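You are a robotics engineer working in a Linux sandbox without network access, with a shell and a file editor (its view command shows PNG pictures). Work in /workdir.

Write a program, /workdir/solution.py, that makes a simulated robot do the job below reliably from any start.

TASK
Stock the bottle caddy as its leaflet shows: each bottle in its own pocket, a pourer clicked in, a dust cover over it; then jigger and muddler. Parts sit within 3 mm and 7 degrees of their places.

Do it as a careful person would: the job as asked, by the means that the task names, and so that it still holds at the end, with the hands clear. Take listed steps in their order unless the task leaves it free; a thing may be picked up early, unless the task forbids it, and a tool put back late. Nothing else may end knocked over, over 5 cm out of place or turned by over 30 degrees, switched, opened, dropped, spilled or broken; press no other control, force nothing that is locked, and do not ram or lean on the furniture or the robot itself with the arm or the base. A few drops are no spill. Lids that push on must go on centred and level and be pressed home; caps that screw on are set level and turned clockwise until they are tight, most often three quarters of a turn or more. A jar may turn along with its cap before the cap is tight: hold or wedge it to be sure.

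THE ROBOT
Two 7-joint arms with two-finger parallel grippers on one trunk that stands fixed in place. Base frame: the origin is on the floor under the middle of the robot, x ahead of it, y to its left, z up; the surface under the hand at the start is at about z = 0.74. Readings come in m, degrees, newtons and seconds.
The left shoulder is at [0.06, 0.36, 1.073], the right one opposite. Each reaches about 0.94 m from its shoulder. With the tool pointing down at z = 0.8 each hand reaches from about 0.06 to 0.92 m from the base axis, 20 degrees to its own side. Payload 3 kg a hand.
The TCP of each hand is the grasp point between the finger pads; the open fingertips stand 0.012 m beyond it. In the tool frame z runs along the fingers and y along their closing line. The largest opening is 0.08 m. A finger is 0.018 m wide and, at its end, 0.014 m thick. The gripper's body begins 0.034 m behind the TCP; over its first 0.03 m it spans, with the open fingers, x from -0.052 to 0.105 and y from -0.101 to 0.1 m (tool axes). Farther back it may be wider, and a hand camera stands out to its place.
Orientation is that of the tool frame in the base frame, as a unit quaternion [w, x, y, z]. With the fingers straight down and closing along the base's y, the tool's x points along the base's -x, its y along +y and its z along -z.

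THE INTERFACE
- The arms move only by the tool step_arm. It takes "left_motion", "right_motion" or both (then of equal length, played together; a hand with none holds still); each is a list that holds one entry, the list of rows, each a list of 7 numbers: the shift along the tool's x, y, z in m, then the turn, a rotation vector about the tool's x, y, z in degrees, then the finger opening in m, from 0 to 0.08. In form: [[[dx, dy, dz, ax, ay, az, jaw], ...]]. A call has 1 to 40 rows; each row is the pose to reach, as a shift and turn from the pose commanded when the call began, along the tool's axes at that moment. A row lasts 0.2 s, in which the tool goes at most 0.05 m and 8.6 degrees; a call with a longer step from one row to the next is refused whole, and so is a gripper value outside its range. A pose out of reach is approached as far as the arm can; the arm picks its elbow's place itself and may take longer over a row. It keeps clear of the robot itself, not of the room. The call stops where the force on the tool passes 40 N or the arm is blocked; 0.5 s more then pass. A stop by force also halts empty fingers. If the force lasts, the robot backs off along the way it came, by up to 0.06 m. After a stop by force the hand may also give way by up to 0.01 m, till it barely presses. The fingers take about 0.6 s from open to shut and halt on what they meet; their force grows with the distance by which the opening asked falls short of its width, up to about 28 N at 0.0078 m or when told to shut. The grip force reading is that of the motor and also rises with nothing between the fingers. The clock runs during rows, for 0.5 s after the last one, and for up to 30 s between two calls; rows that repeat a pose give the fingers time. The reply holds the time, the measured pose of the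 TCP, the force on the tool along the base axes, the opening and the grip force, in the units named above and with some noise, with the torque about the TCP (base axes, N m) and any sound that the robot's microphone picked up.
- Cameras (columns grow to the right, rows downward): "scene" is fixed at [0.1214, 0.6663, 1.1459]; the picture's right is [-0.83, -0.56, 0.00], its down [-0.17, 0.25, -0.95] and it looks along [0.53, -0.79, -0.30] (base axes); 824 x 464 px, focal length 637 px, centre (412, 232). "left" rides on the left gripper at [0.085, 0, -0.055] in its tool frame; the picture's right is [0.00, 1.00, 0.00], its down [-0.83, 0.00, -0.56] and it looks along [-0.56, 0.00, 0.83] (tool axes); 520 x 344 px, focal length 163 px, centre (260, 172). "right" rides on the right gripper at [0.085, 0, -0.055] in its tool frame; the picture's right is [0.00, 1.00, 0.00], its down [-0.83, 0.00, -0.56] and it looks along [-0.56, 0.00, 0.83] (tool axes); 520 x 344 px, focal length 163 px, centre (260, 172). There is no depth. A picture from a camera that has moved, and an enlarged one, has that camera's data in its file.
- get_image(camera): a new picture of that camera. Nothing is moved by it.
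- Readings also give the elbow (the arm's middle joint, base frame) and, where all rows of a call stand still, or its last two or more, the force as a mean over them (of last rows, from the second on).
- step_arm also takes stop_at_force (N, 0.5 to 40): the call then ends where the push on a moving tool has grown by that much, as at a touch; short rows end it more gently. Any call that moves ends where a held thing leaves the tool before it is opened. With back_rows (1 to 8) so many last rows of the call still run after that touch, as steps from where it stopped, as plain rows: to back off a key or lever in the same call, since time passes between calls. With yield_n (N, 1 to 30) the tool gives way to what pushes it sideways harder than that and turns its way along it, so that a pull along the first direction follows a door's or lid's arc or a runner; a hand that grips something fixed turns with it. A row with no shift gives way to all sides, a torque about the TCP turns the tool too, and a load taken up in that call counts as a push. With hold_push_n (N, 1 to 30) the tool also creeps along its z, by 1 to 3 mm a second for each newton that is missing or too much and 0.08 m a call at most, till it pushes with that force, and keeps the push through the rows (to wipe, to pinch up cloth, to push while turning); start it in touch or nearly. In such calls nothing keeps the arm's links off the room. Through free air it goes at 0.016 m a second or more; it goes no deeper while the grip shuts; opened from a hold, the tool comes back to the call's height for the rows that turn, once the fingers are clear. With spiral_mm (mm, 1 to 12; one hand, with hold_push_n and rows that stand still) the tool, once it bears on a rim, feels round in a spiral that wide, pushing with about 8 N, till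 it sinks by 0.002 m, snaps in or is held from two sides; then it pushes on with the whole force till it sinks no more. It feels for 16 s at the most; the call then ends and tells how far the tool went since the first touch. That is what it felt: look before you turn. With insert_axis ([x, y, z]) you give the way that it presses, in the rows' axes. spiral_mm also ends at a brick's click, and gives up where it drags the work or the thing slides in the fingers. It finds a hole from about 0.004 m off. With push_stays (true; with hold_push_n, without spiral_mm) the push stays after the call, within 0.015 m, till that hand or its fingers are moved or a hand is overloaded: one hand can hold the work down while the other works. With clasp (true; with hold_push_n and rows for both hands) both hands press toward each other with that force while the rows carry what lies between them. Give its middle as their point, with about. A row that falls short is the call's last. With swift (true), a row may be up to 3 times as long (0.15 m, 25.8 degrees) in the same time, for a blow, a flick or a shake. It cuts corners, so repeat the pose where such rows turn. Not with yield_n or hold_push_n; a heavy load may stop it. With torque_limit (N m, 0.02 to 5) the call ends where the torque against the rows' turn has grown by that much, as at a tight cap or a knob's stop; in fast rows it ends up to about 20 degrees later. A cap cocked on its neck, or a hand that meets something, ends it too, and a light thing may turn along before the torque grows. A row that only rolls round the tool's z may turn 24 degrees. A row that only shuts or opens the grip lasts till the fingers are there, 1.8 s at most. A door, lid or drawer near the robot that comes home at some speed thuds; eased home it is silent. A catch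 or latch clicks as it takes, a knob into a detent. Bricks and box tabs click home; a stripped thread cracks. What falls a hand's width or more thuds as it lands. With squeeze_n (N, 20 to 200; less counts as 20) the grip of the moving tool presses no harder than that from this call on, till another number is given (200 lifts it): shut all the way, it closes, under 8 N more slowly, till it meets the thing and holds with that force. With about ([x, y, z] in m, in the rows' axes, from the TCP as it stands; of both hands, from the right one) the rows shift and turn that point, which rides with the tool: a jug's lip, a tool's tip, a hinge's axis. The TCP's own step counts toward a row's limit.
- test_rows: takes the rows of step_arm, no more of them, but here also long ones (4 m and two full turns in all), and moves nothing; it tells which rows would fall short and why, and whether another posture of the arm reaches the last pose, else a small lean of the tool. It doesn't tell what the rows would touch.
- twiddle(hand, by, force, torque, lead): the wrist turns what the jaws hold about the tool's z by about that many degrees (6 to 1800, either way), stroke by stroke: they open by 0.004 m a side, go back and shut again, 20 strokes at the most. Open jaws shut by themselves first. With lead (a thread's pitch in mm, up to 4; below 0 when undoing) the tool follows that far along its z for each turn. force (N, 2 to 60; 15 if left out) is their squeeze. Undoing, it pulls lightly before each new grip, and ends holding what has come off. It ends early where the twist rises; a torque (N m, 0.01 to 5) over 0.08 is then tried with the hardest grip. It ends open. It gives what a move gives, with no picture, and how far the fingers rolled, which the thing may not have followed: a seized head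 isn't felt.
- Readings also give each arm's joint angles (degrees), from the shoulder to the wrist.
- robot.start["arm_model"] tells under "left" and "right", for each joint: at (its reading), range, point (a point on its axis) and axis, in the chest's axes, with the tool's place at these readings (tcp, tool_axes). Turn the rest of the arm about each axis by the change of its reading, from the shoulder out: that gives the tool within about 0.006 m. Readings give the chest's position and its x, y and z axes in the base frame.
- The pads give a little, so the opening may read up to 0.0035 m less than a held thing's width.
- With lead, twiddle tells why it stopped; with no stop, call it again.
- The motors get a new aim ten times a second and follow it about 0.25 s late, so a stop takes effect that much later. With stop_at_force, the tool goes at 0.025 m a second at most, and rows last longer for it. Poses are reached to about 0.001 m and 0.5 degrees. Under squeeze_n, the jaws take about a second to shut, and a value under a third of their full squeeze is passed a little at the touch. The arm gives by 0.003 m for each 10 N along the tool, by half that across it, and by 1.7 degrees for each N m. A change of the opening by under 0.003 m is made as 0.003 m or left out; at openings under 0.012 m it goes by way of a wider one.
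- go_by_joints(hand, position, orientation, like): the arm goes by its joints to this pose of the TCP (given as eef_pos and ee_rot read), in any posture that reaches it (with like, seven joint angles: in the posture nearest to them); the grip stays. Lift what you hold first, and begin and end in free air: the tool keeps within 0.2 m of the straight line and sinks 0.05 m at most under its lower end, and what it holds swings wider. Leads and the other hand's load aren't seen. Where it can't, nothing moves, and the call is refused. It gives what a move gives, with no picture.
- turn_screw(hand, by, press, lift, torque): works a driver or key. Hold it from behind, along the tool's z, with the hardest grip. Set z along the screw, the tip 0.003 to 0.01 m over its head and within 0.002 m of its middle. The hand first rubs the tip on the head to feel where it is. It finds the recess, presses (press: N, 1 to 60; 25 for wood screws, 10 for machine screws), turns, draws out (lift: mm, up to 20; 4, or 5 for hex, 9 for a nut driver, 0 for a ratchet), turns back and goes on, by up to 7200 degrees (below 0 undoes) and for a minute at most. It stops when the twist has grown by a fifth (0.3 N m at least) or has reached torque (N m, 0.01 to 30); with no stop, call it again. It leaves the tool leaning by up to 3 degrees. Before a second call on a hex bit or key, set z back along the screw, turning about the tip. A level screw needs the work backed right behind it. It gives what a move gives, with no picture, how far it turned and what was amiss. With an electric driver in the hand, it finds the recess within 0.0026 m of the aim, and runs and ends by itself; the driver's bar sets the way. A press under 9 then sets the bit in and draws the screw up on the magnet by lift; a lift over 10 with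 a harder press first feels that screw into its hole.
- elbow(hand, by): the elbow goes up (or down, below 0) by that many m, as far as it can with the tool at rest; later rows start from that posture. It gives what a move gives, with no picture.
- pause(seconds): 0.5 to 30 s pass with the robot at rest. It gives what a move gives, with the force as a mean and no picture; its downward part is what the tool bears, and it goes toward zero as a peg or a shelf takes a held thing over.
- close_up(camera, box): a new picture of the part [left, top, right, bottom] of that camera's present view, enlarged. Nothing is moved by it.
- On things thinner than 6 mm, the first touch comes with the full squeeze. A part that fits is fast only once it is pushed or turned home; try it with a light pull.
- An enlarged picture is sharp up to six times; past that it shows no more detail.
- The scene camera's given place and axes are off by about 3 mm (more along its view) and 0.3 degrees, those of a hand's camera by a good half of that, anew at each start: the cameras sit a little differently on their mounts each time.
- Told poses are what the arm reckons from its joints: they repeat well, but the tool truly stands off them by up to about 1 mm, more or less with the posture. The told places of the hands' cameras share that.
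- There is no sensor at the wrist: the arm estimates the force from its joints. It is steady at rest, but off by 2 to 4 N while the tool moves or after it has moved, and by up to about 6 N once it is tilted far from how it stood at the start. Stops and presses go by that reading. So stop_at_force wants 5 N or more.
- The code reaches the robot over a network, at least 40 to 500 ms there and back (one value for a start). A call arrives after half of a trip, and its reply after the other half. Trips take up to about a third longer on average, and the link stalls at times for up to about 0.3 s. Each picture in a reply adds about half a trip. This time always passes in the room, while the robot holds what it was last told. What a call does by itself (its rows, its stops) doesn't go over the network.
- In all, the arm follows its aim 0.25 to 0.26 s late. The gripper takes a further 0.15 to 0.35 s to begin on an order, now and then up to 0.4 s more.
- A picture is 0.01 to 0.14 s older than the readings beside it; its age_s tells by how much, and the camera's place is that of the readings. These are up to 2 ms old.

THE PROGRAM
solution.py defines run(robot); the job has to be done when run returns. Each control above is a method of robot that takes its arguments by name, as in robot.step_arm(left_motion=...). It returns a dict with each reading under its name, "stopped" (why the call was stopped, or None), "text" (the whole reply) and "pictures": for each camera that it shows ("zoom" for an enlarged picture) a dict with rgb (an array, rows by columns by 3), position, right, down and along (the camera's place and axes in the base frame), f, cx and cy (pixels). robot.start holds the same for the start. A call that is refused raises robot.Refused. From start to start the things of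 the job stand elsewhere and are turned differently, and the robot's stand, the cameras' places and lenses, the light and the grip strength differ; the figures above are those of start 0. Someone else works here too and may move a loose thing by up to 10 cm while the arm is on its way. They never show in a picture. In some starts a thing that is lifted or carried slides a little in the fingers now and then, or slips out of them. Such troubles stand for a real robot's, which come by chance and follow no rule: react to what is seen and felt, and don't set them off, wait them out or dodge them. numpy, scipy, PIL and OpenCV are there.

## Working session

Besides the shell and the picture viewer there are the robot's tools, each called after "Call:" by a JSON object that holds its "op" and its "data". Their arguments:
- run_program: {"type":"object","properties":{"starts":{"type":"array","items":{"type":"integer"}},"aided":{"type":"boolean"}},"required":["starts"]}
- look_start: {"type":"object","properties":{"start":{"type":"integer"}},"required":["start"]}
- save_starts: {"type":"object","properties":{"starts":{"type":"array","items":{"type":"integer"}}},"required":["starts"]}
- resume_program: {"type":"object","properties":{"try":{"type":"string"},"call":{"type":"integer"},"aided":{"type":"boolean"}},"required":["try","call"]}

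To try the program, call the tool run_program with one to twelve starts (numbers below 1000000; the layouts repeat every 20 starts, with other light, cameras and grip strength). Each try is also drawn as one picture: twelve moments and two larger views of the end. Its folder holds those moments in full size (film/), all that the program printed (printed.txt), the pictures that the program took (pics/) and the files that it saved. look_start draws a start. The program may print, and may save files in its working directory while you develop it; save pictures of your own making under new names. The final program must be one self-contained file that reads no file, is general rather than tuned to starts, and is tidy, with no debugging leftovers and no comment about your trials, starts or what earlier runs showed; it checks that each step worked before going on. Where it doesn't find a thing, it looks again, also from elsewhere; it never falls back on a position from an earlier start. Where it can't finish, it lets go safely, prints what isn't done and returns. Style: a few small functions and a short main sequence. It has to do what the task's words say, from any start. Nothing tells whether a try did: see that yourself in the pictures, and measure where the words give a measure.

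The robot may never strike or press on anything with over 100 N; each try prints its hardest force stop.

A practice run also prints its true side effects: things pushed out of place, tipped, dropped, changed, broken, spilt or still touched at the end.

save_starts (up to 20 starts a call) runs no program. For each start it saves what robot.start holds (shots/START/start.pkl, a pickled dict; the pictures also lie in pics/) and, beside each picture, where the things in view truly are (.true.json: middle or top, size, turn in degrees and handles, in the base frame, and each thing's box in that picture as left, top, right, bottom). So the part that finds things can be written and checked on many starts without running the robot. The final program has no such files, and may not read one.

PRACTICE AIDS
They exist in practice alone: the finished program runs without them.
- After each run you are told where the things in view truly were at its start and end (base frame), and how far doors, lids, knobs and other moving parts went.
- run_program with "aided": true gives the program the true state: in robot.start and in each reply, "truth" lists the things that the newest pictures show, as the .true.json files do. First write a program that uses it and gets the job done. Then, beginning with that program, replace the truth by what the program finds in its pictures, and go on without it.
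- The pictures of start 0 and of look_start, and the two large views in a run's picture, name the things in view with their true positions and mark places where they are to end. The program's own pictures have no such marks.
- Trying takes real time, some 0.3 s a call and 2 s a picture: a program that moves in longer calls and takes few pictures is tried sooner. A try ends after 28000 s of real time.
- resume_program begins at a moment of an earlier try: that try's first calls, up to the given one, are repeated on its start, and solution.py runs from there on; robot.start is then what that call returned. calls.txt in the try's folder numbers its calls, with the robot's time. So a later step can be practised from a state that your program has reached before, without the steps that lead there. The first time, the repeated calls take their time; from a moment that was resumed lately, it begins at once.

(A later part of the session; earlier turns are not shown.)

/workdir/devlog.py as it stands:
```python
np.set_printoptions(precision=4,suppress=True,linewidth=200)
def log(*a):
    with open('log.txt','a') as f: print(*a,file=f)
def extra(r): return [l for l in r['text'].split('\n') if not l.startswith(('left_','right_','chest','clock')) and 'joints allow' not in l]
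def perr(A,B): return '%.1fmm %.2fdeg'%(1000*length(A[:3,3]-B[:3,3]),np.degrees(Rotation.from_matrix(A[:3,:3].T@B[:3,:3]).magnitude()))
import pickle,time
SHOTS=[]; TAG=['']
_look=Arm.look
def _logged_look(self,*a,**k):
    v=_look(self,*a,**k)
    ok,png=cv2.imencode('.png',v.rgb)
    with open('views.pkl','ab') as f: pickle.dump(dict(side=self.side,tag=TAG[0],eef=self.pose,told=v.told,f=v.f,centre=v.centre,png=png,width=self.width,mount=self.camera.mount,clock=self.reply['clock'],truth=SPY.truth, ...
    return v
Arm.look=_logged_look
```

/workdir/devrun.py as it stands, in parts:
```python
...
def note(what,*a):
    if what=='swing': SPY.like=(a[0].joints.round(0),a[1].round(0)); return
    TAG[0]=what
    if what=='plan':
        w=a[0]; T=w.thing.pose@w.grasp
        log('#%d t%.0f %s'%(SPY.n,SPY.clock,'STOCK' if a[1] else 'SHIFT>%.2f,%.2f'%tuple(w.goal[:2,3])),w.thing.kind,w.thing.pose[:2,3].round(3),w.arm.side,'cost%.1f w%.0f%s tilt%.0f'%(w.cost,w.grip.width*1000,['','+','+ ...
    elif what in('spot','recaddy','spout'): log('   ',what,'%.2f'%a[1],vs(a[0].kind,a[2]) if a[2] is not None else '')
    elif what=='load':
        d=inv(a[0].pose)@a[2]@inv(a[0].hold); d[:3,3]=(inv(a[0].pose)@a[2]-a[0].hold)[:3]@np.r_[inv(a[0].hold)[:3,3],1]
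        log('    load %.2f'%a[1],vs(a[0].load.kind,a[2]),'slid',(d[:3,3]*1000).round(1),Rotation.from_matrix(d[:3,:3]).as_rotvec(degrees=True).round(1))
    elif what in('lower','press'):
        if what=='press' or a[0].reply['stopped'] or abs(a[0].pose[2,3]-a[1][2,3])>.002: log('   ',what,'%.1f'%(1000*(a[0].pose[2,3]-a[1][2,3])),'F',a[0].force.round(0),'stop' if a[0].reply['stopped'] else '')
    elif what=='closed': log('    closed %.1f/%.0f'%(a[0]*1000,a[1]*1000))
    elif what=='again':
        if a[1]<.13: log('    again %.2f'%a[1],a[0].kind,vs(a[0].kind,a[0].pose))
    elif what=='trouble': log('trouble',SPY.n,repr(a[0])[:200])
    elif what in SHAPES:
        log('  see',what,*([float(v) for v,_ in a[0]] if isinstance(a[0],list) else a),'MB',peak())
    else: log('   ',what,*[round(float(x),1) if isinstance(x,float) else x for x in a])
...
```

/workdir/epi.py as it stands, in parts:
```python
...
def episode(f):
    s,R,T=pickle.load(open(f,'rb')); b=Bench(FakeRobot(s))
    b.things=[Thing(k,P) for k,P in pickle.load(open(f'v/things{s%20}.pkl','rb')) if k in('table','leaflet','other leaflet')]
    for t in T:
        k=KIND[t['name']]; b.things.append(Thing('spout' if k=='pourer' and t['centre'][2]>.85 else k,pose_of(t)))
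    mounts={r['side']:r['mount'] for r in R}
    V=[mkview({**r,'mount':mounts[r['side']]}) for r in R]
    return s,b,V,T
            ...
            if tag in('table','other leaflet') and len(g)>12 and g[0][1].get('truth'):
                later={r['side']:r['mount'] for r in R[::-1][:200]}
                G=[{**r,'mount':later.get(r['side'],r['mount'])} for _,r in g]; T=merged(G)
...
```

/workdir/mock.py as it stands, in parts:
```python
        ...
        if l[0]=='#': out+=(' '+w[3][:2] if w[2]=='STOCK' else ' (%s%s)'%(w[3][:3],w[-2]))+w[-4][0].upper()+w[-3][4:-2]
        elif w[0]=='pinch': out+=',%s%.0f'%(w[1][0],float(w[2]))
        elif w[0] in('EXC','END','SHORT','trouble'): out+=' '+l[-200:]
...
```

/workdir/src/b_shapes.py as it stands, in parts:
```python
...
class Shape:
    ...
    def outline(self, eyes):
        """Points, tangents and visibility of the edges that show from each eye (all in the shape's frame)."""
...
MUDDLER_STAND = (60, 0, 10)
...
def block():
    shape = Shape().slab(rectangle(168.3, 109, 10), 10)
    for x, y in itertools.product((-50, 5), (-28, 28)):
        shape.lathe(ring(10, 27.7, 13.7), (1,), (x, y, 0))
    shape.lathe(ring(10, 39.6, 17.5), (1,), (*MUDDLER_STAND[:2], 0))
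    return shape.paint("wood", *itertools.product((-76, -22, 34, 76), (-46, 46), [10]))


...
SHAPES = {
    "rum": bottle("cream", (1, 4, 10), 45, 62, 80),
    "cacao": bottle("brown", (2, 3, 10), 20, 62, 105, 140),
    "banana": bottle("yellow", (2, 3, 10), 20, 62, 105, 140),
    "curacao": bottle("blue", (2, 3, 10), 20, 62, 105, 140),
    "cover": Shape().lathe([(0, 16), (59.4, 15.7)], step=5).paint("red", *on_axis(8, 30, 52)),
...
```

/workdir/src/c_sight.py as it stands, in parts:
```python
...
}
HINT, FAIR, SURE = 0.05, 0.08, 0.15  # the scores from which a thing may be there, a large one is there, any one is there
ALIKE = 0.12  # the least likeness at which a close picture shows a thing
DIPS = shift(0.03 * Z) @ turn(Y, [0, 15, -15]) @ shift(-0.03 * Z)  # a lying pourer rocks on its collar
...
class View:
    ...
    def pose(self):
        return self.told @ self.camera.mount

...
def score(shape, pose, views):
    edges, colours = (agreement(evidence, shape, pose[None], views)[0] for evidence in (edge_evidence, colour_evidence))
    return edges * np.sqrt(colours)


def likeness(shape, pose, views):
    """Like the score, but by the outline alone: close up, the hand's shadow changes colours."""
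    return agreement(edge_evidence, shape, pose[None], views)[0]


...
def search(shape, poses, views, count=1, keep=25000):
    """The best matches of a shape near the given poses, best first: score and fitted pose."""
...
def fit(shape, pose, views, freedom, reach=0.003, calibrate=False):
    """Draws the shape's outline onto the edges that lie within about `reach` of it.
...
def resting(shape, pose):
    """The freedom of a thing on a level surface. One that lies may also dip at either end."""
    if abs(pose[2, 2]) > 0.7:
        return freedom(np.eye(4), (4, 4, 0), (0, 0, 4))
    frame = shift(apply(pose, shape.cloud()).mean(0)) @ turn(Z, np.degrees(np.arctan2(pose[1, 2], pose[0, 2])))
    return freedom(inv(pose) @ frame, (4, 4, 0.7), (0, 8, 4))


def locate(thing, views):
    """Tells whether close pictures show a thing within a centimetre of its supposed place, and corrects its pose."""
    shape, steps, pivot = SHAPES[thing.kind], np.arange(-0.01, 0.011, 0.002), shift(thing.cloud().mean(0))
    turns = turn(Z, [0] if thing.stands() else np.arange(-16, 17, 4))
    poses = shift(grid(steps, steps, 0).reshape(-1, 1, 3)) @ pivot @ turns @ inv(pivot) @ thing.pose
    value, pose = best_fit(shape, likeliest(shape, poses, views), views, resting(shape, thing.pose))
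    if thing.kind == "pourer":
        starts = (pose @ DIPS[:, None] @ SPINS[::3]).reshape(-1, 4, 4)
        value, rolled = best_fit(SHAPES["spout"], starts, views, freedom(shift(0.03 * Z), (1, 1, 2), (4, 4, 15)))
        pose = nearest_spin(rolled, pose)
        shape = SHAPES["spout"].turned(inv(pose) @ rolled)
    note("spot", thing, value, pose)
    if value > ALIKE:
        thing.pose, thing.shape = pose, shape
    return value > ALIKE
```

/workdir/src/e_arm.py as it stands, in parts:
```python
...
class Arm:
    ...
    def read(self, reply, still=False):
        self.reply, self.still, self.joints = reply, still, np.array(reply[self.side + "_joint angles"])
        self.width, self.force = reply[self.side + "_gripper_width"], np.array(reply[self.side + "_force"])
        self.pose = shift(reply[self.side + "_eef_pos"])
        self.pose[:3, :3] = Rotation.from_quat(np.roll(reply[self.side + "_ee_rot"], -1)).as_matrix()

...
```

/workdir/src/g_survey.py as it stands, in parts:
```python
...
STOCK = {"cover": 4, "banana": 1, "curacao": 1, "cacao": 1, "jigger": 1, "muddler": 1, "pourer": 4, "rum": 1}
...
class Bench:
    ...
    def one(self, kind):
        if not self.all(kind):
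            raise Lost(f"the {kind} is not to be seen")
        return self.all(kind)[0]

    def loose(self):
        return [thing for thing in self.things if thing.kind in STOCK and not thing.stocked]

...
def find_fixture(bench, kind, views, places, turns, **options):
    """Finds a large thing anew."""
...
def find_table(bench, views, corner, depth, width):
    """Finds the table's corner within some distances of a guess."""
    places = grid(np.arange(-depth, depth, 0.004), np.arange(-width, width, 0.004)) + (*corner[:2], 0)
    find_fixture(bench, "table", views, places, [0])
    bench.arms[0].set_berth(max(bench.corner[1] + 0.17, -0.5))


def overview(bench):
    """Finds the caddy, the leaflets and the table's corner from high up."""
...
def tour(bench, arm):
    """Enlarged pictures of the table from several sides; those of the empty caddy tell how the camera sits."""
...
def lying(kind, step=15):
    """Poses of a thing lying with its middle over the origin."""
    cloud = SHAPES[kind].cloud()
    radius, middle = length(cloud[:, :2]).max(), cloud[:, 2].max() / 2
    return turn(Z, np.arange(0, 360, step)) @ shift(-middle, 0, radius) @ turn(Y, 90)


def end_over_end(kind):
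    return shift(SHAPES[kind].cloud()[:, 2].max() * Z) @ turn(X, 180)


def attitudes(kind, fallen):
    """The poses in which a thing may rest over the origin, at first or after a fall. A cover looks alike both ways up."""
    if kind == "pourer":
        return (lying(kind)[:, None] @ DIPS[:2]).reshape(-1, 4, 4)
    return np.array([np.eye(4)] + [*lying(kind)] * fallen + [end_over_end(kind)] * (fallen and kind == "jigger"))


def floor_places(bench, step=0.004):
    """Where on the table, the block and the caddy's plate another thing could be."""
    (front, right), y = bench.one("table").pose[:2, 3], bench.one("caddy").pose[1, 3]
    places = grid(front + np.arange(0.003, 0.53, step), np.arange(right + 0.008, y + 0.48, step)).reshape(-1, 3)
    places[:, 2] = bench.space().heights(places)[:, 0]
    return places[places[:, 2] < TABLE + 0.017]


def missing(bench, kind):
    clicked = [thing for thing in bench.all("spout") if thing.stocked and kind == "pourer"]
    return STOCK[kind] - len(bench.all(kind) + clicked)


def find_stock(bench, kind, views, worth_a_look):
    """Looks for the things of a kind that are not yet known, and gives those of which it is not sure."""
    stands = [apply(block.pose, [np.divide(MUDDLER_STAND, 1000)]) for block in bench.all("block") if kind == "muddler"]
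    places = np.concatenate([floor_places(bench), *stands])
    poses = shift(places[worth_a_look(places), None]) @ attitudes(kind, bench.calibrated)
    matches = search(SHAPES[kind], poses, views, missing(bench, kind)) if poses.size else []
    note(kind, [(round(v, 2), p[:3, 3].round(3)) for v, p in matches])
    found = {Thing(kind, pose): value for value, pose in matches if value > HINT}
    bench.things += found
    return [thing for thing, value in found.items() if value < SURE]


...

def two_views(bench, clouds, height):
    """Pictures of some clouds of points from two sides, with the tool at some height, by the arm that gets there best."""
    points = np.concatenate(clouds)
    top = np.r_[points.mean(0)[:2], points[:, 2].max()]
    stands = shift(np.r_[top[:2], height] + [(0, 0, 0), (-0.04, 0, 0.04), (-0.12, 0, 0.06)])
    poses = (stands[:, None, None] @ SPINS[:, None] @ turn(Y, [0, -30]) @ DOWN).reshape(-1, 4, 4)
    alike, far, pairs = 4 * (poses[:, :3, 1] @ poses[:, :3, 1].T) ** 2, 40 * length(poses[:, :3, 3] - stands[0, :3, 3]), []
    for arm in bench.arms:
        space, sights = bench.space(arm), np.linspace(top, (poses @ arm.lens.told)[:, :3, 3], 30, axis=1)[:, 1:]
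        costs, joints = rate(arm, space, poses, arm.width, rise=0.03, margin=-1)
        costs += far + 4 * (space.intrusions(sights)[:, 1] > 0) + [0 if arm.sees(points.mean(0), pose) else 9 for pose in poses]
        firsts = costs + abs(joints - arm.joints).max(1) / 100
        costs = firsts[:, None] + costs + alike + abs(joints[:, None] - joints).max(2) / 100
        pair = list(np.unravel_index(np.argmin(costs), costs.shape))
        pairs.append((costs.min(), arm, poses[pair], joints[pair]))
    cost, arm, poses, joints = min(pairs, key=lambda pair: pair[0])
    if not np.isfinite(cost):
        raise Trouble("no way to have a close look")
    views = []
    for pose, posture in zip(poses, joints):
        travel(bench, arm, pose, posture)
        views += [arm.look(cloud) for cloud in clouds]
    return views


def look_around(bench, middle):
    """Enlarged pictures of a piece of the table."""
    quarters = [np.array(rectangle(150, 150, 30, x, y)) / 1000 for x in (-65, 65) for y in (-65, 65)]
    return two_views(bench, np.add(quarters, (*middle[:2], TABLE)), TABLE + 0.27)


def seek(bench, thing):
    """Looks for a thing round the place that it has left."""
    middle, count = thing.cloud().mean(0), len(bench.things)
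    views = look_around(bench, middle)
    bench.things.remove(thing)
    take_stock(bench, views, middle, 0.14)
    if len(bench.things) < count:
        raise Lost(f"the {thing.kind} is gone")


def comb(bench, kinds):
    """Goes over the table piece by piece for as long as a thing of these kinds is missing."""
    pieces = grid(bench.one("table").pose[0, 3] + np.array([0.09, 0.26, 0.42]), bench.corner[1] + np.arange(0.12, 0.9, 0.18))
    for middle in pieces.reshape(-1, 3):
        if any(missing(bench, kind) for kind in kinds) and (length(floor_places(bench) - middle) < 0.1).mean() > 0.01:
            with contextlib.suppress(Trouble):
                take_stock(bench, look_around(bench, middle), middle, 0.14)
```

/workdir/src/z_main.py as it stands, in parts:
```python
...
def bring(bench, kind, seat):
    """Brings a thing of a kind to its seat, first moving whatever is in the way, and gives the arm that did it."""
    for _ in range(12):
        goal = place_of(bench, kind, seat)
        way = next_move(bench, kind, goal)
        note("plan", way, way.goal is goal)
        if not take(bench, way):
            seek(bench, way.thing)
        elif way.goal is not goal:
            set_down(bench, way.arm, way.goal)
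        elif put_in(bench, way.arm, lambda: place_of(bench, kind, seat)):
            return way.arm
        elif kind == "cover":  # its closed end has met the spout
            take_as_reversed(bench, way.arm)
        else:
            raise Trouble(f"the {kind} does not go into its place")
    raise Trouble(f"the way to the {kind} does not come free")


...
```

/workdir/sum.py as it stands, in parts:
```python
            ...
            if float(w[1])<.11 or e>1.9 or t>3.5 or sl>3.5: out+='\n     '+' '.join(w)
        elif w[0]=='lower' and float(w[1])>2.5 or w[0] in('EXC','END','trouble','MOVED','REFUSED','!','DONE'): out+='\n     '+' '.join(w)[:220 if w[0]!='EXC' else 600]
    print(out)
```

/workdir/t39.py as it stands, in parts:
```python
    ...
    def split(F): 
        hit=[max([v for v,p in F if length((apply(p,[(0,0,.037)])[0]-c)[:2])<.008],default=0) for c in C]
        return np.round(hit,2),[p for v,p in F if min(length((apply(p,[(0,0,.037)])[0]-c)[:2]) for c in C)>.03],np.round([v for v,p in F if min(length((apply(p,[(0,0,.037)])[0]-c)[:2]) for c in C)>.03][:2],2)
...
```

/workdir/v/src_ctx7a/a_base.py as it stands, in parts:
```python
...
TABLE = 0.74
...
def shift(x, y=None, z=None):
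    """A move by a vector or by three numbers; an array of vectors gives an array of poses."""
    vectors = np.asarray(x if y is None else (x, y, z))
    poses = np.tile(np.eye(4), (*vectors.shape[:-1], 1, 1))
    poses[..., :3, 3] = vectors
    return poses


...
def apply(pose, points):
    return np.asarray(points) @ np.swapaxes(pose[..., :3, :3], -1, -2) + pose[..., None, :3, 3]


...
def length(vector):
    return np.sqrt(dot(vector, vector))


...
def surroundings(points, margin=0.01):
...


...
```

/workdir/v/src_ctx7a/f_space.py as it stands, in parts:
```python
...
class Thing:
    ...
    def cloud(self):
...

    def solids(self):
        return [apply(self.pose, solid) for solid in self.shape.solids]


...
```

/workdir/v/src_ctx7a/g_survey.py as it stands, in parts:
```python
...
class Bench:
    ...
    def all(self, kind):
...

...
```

```bash
cd /workdir && export OMP_NUM_THREADS=1 OPENBLAS_NUM_THREADS=1 && sed -i "s/for r in R\[::-1\]\[:200\]}/for r in R}/" epi.py && python3 epi.py >/dev/null && cat > t44.py <<'E'
import sys; __name__='x'; exec(open('epi.py').read())
for name,k in(('171_1','cover'),('161_1','rum'),('171_1','muddler'),('173_3','muddler'),('170_0','muddler')):
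    s,b,V,T=episode(f'v/epi/{name}.pkl')
    print(name,'block' ,len(b.all('block')),[(t.pose[:3,3].round(3),round(score(t.shape,t.pose,V),2),round(likeness(t.shape,t.pose,V),2),sum(v.outline(t.shape,t.pose[None])[3].any() for v in V)) for t in b.all(k)])
E
python3 t44.py
```

```text
171_1 block 1 [(array([0.412, 0.132, 0.74 ]), np.float64(0.29), np.float64(0.3), np.int64(8)), (array([ 0.645, -0.368,  0.74 ]), np.float64(0.0), np.float64(0.24), np.int64(3)), (array([ 0.352, -0.134,  0.74 ]), np.float64(0.39), np.float64(0.43), np.int64(5)), (array([ 0.528, -0.465,  0.74 ]), np.float64(0.4), np.float64(0.42), np.int64(7))]
161_1 block 1 [(array([0.925, 0.165, 0.74 ]), np.float64(0.27), np.float64(0.28), np.int64(5))]
171_1 block 1 [(array([ 0.578, -0.362,  0.75 ]), np.float64(0.13), np.float64(0.21), np.int64(3))]
173_3 block 1 [(array([ 0.748, -0.346,  0.75 ]), np.float64(0.23), np.float64(0.3), np.int64(4))]
170_0 block 1 [(array([ 0.744, -0.407,  0.75 ]), np.float64(0.2), np.float64(0.29), np.int64(5))]
```

```bash
cd /workdir && export OMP_NUM_THREADS=1 OPENBLAS_NUM_THREADS=1 && python3 - <<'E'
import glob,re,collections,numpy as np
V=collections.defaultdict(list)
for f in glob.glob('/workdir/runs/02[38]_*/log.txt'):
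    kind=None
    for l in open(f):
        w=l.split()
        if l[0]=='#': kind=w[3]
        m=re.match(r'\s+spot ([-\d.]+) e\[(.*?)\]',l)
        if m: V[kind,max(abs(float(x)) for x in m.group(2).split())<3.5].append(float(m.group(1)))
for k in sorted(V): print(k,len(V[k]),np.percentile(V[k],[0,5,50,95,100]).round(2))
E
python3 - <<'E'
def edit(p,*pairs):
    s=open(p).read()
    for a,b in pairs:
        assert s.count(a)==1,(p,a[:60],s.count(a))
        s=s.replace(a,b)
    open(p,'w').write(s)
def between(p,a,b):
    s=open(p).read(); i=s.index(a); return s[i:s.index(b,i) if b else None]
open('/workdir/ed.py','w').write('''def edit(p,*pairs):
    p='/workdir/src/'+p if '/' not in p else p; s=open(p).read()
    for a,b in pairs:
        if isinstance(a,tuple): i=s.index(a[0]); a=s[i:s.index(a[1],i) if a[1] else None]
        assert s.count(a)==1,(p,a[:60],s.count(a))
        s=s.replace(a,b)
    open(p,'w').write(s)
''')
E
```

```text
('banana', True) 24 [0.33 0.33 0.36 0.42 0.42]
('cacao', False) 1 [0.05 0.05 0.05 0.05 0.05]
('cacao', True) 24 [0.28 0.31 0.36 0.45 0.48]
('cover', False) 1 [0.05 0.05 0.05 0.05 0.05]
('cover', True) 106 [0.29 0.31 0.42 0.49 0.52]
('curacao', True) 26 [0.3  0.32 0.37 0.45 0.47]
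('jigger', False) 1 [0.04 0.04 0.04 0.04 0.04]
('jigger', True) 20 [0.29 0.29 0.36 0.43 0.45]
('muddler', True) 24 [0.26 0.28 0.34 0.5  0.5 ]
('pourer', False) 34 [0.02 0.02 0.04 0.1  0.11]
('pourer', True) 130 [0.11 0.17 0.27 0.35 0.39]
('rum', True) 26 [0.2  0.21 0.28 0.36 0.41]
```

```bash
cd /workdir && export OMP_NUM_THREADS=1 OPENBLAS_NUM_THREADS=1 && python3 - <<'E'
from ed import edit
edit('c_sight.py',
('''    """Tells whether close pictures show a thing within a centimetre of its supposed place, and corrects its pose."""''',
'''    """Corrects the pose of a thing that close pictures show within a centimetre of it; gives the likeness, or else 0."""'''),
('''    if value > ALIKE:
        thing.pose, thing.shape = pose, shape
    return value > ALIKE
''','''    if value < ALIKE * (1 if thing.kind == "pourer" else 1.4):
        return 0
    thing.pose, thing.shape = pose, shape
    return value
'''),('HINT, FAIR, SURE = 0.05,','HINT, FAIR, SURE = 0.06,'))
edit('g_survey.py',
(('def attitudes','def floor_places'),'''def attitudes(kind, fallen):
    """The poses in which a thing rests over the origin, at first or after a fall. A cover looks alike both ways up."""
    if kind == "pourer":
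        return (lying(kind)[:, None] @ DIPS[:2]).reshape(-1, 4, 4)
    return np.array([np.eye(4)] + [*lying(kind)] * fallen + [end_over_end(kind)] * (fallen and kind == "jigger"))


def near(points, middle, reach):
    return length((points - middle)[..., :2]) < reach


'''),
(('def find_stock','def two_views'),'''def candidates(bench, kind, views, middle, reach, fallen, refuted=(), count=1):
    """The things of a kind, not yet known, that may be within some reach of a place, with their scores."""
    stands = [apply(block.pose, [np.divide(MUDDLER_STAND, 1000)]) for block in bench.all("block") if kind == "muddler"]
    places = np.concatenate([floor_places(bench), *stands])
    places = places[near(places, middle, reach)]
    for thing in [*bench.loose(), *refuted]:
        places = places[~near(places, thing.middle(), 0.022)]
    matches = search(SHAPES[kind], shift(places[:, None]) @ attitudes(kind, fallen), views, count) if len(places) else []
    note(kind, [(round(v, 2), p[:3, 3].round(3)) for v, p in matches])
    return {Thing(kind, pose): value for value, pose in matches if value > HINT}


def inspect(bench, thing):
    """Looks at a doubtful thing from above all that may stand near it. It is found there or close by, or else forgotten."""
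    try:
        views = two_views(bench, [surroundings(thing.cloud(), 0.025)], TABLE + 0.22)
    except Trouble:
        views = []
    bench.things.remove(thing)
    rivals = [thing, *candidates(bench, thing.kind, views, thing.middle(), 0.035, True)] if views else []
    values = [locate(rival, views) * (1.1 if rival is thing else 1) for rival in rivals]
    if any(values):
        bench.things.append(rivals[np.argmax(values)])
    return any(values)


def take_stock(bench, views, middle, reach):
    """Finds the missing things within some reach of a place, at first only as they should stand."""
    refuted = []
    for fallen in (False, False, True, True):
        doubtful = []
        for kind in STOCK:
            if missing(bench, kind):
                found = candidates(bench, kind, views, middle, reach, fallen, refuted, missing(bench, kind))
                bench.things += found
                doubtful += [thing for thing, value in found.items() if value < SURE or fallen]
        refuted += [thing for thing in doubtful if not inspect(bench, thing)]


def survey(bench):
    """Looks at the whole table: for the things that are known again, then for those that are missing."""
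    overview(bench)
    views = [view for arm in bench.arms for view in tour(bench, arm)]
    if not bench.calibrated:
        find_table(bench, views, bench.one("table").pose[:, 3], 0.02, 0.06)
    others = copy.copy(bench)
    others.things = [thing for thing in bench.things if thing not in bench.loose() + bench.all("block")]
    places = floor_places(others)
    find_fixture(bench, "block", views, places[places[:, 2] < TABLE + 0.001], np.arange(-24, 25, 4), keep=1500)
    for thing in bench.loose():
        shape = SHAPES[thing.kind]
        pose = fit(shape, thing.pose, views, resting(shape, thing.pose))
        note("again", thing, score(shape, pose, views))
        if score(shape, pose, views) > SURE:
            thing.pose = pose
        else:
            inspect(bench, thing)
    take_stock(bench, views, np.zeros(3), np.inf)
    bench.calibrated, bench.in_doubt = True, False


'''),
('''    middle, count = thing.cloud().mean(0), len(bench.things)
    views = look_around(bench, middle)
    bench.things.remove(thing)
    take_stock(bench, views, middle, 0.14)''','''    views, count = look_around(bench, thing.middle()), len(bench.things)
    bench.things.remove(thing)
    take_stock(bench, views, thing.middle(), 0.14)'''),
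('(length(floor_places(bench) - middle) < 0.1).mean()','near(floor_places(bench), middle, 0.1).mean()'))
edit('f_space.py',('''    def solids(self):
        return [apply''','''    def middle(self):
        return apply(self.pose, [self.shape.cloud()[:, 2].max() / 2 * Z])[0]

    def solids(self):
        return [apply'''))
edit('c_sight.py',('shift(thing.cloud().mean(0))','shift(thing.middle())'))
edit('z_main.py',('''        elif kind == "cover":  # its closed end has met the spout''','''        elif kind in ("cover", "jigger"):  # after a fall these may be the wrong way up'''))
edit('./devrun.py',("        if a[1]<.13: log","        if a[1]<SURE: log"))
E
grep -n "cloud().mean" src/*.py; cat >> devrun.py <<'E'
_inspect=inspect
def inspect(bench,thing):
    log('  inspect',SPY.n,thing.kind,thing.middle().round(3)); r=_inspect(bench,thing)
    if not r: log('  refuted',thing.kind)
    return r
E
sed -i "s/'REFUSED','!','DONE')/'REFUSED','!','DONE','refuted')/; s/        elif w\[0\]=='pinch'/        elif w[0]=='inspect': out+=' ?'+w[2][:2]\n&/" sum.py
HOOK=hook1.py timeout 500 python3 mock.py "[2]"
cat > probe3.py <<'E'
# DEV probe: sets up fallen things deliberately, then runs the rest of the job
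E
```

```text
src/c_sight.py:144:    middles = apply(poses, shape.cloud().mean(0)[None])[:, 0]
2  baR0 caR0 ruL0 cuR0 poR4,r0,r0 poR5,r15,r0 (pouw25)R8 poL2,r0,r0 (pouw39)R10 poR3,r0,r0 coL1 coR1 coR1 coR3 jiR0 muR0 END calls 618 clock 0.0 real 47 MB 220
```

```bash
cd /workdir && ls && wc -l src/*.py && cat build.sh
```

```text
build.sh
colstat.py
data.py
dev.py
devlog.py
devrun.py
ed.py
epi.py
errs.py
hook1.py
lib0.py
loads.py
mock.py
o1.txt
o2.txt
pic.py
pics
pourers.pkl
probe.py
probe2.py
probe3.py
refit.py
runs
sheet.py
shots
solution.py
src
start0
sum.py
t1.py
t10.py
t11.py
t12.py
t13.py
t14.py
t15.py
t16.py
t17.py
t18.py
t19.py
t2.py
t20.py
t21.py
t22.py
t23.py
t24.py
t25.py
t26.py
t27.py
t28.py
t29.py
t3.py
t30.py
t31.py
t32.py
t33.py
t34.py
t35.py
t36.py
t37.py
t38.py
t39.py
t4.py
t40.py
t41.py
t42.py
t43.py
t44.py
t5.py
t6.py
t7.py
t8.py
t9.py
topmap.py
v
   89 src/a_base.py
  206 src/b_shapes.py
  222 src/c_sight.py
  163 src/e_arm.py
  146 src/f_space.py
  247 src/g_survey.py
  163 src/h_plan.py
  139 src/i_handle.py
   75 src/j_pourer.py
  104 src/z_main.py
 1554 total
#!/bin/sh
# build.sh files... : modules + dev log + those files;  build.sh : the real program (note() lines stripped)
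cd /workdir
if [ -n "$1" ]; then cat src/[a-z]_*.py devlog.py "$@" > solution.py
else cat src/[a-z]_*.py | python3 -c "
import re,sys
s=sys.stdin.read()
s=s.replace('def note(*words):\n    \"\"\"DEV\"\"\"\n\n\n','')
print(re.sub(r'(?m)^ +note\(.*\n','',s),end='')" > solution.py; fi
python3 -c "compile(open('solution.py').read(),'s','exec')"
```

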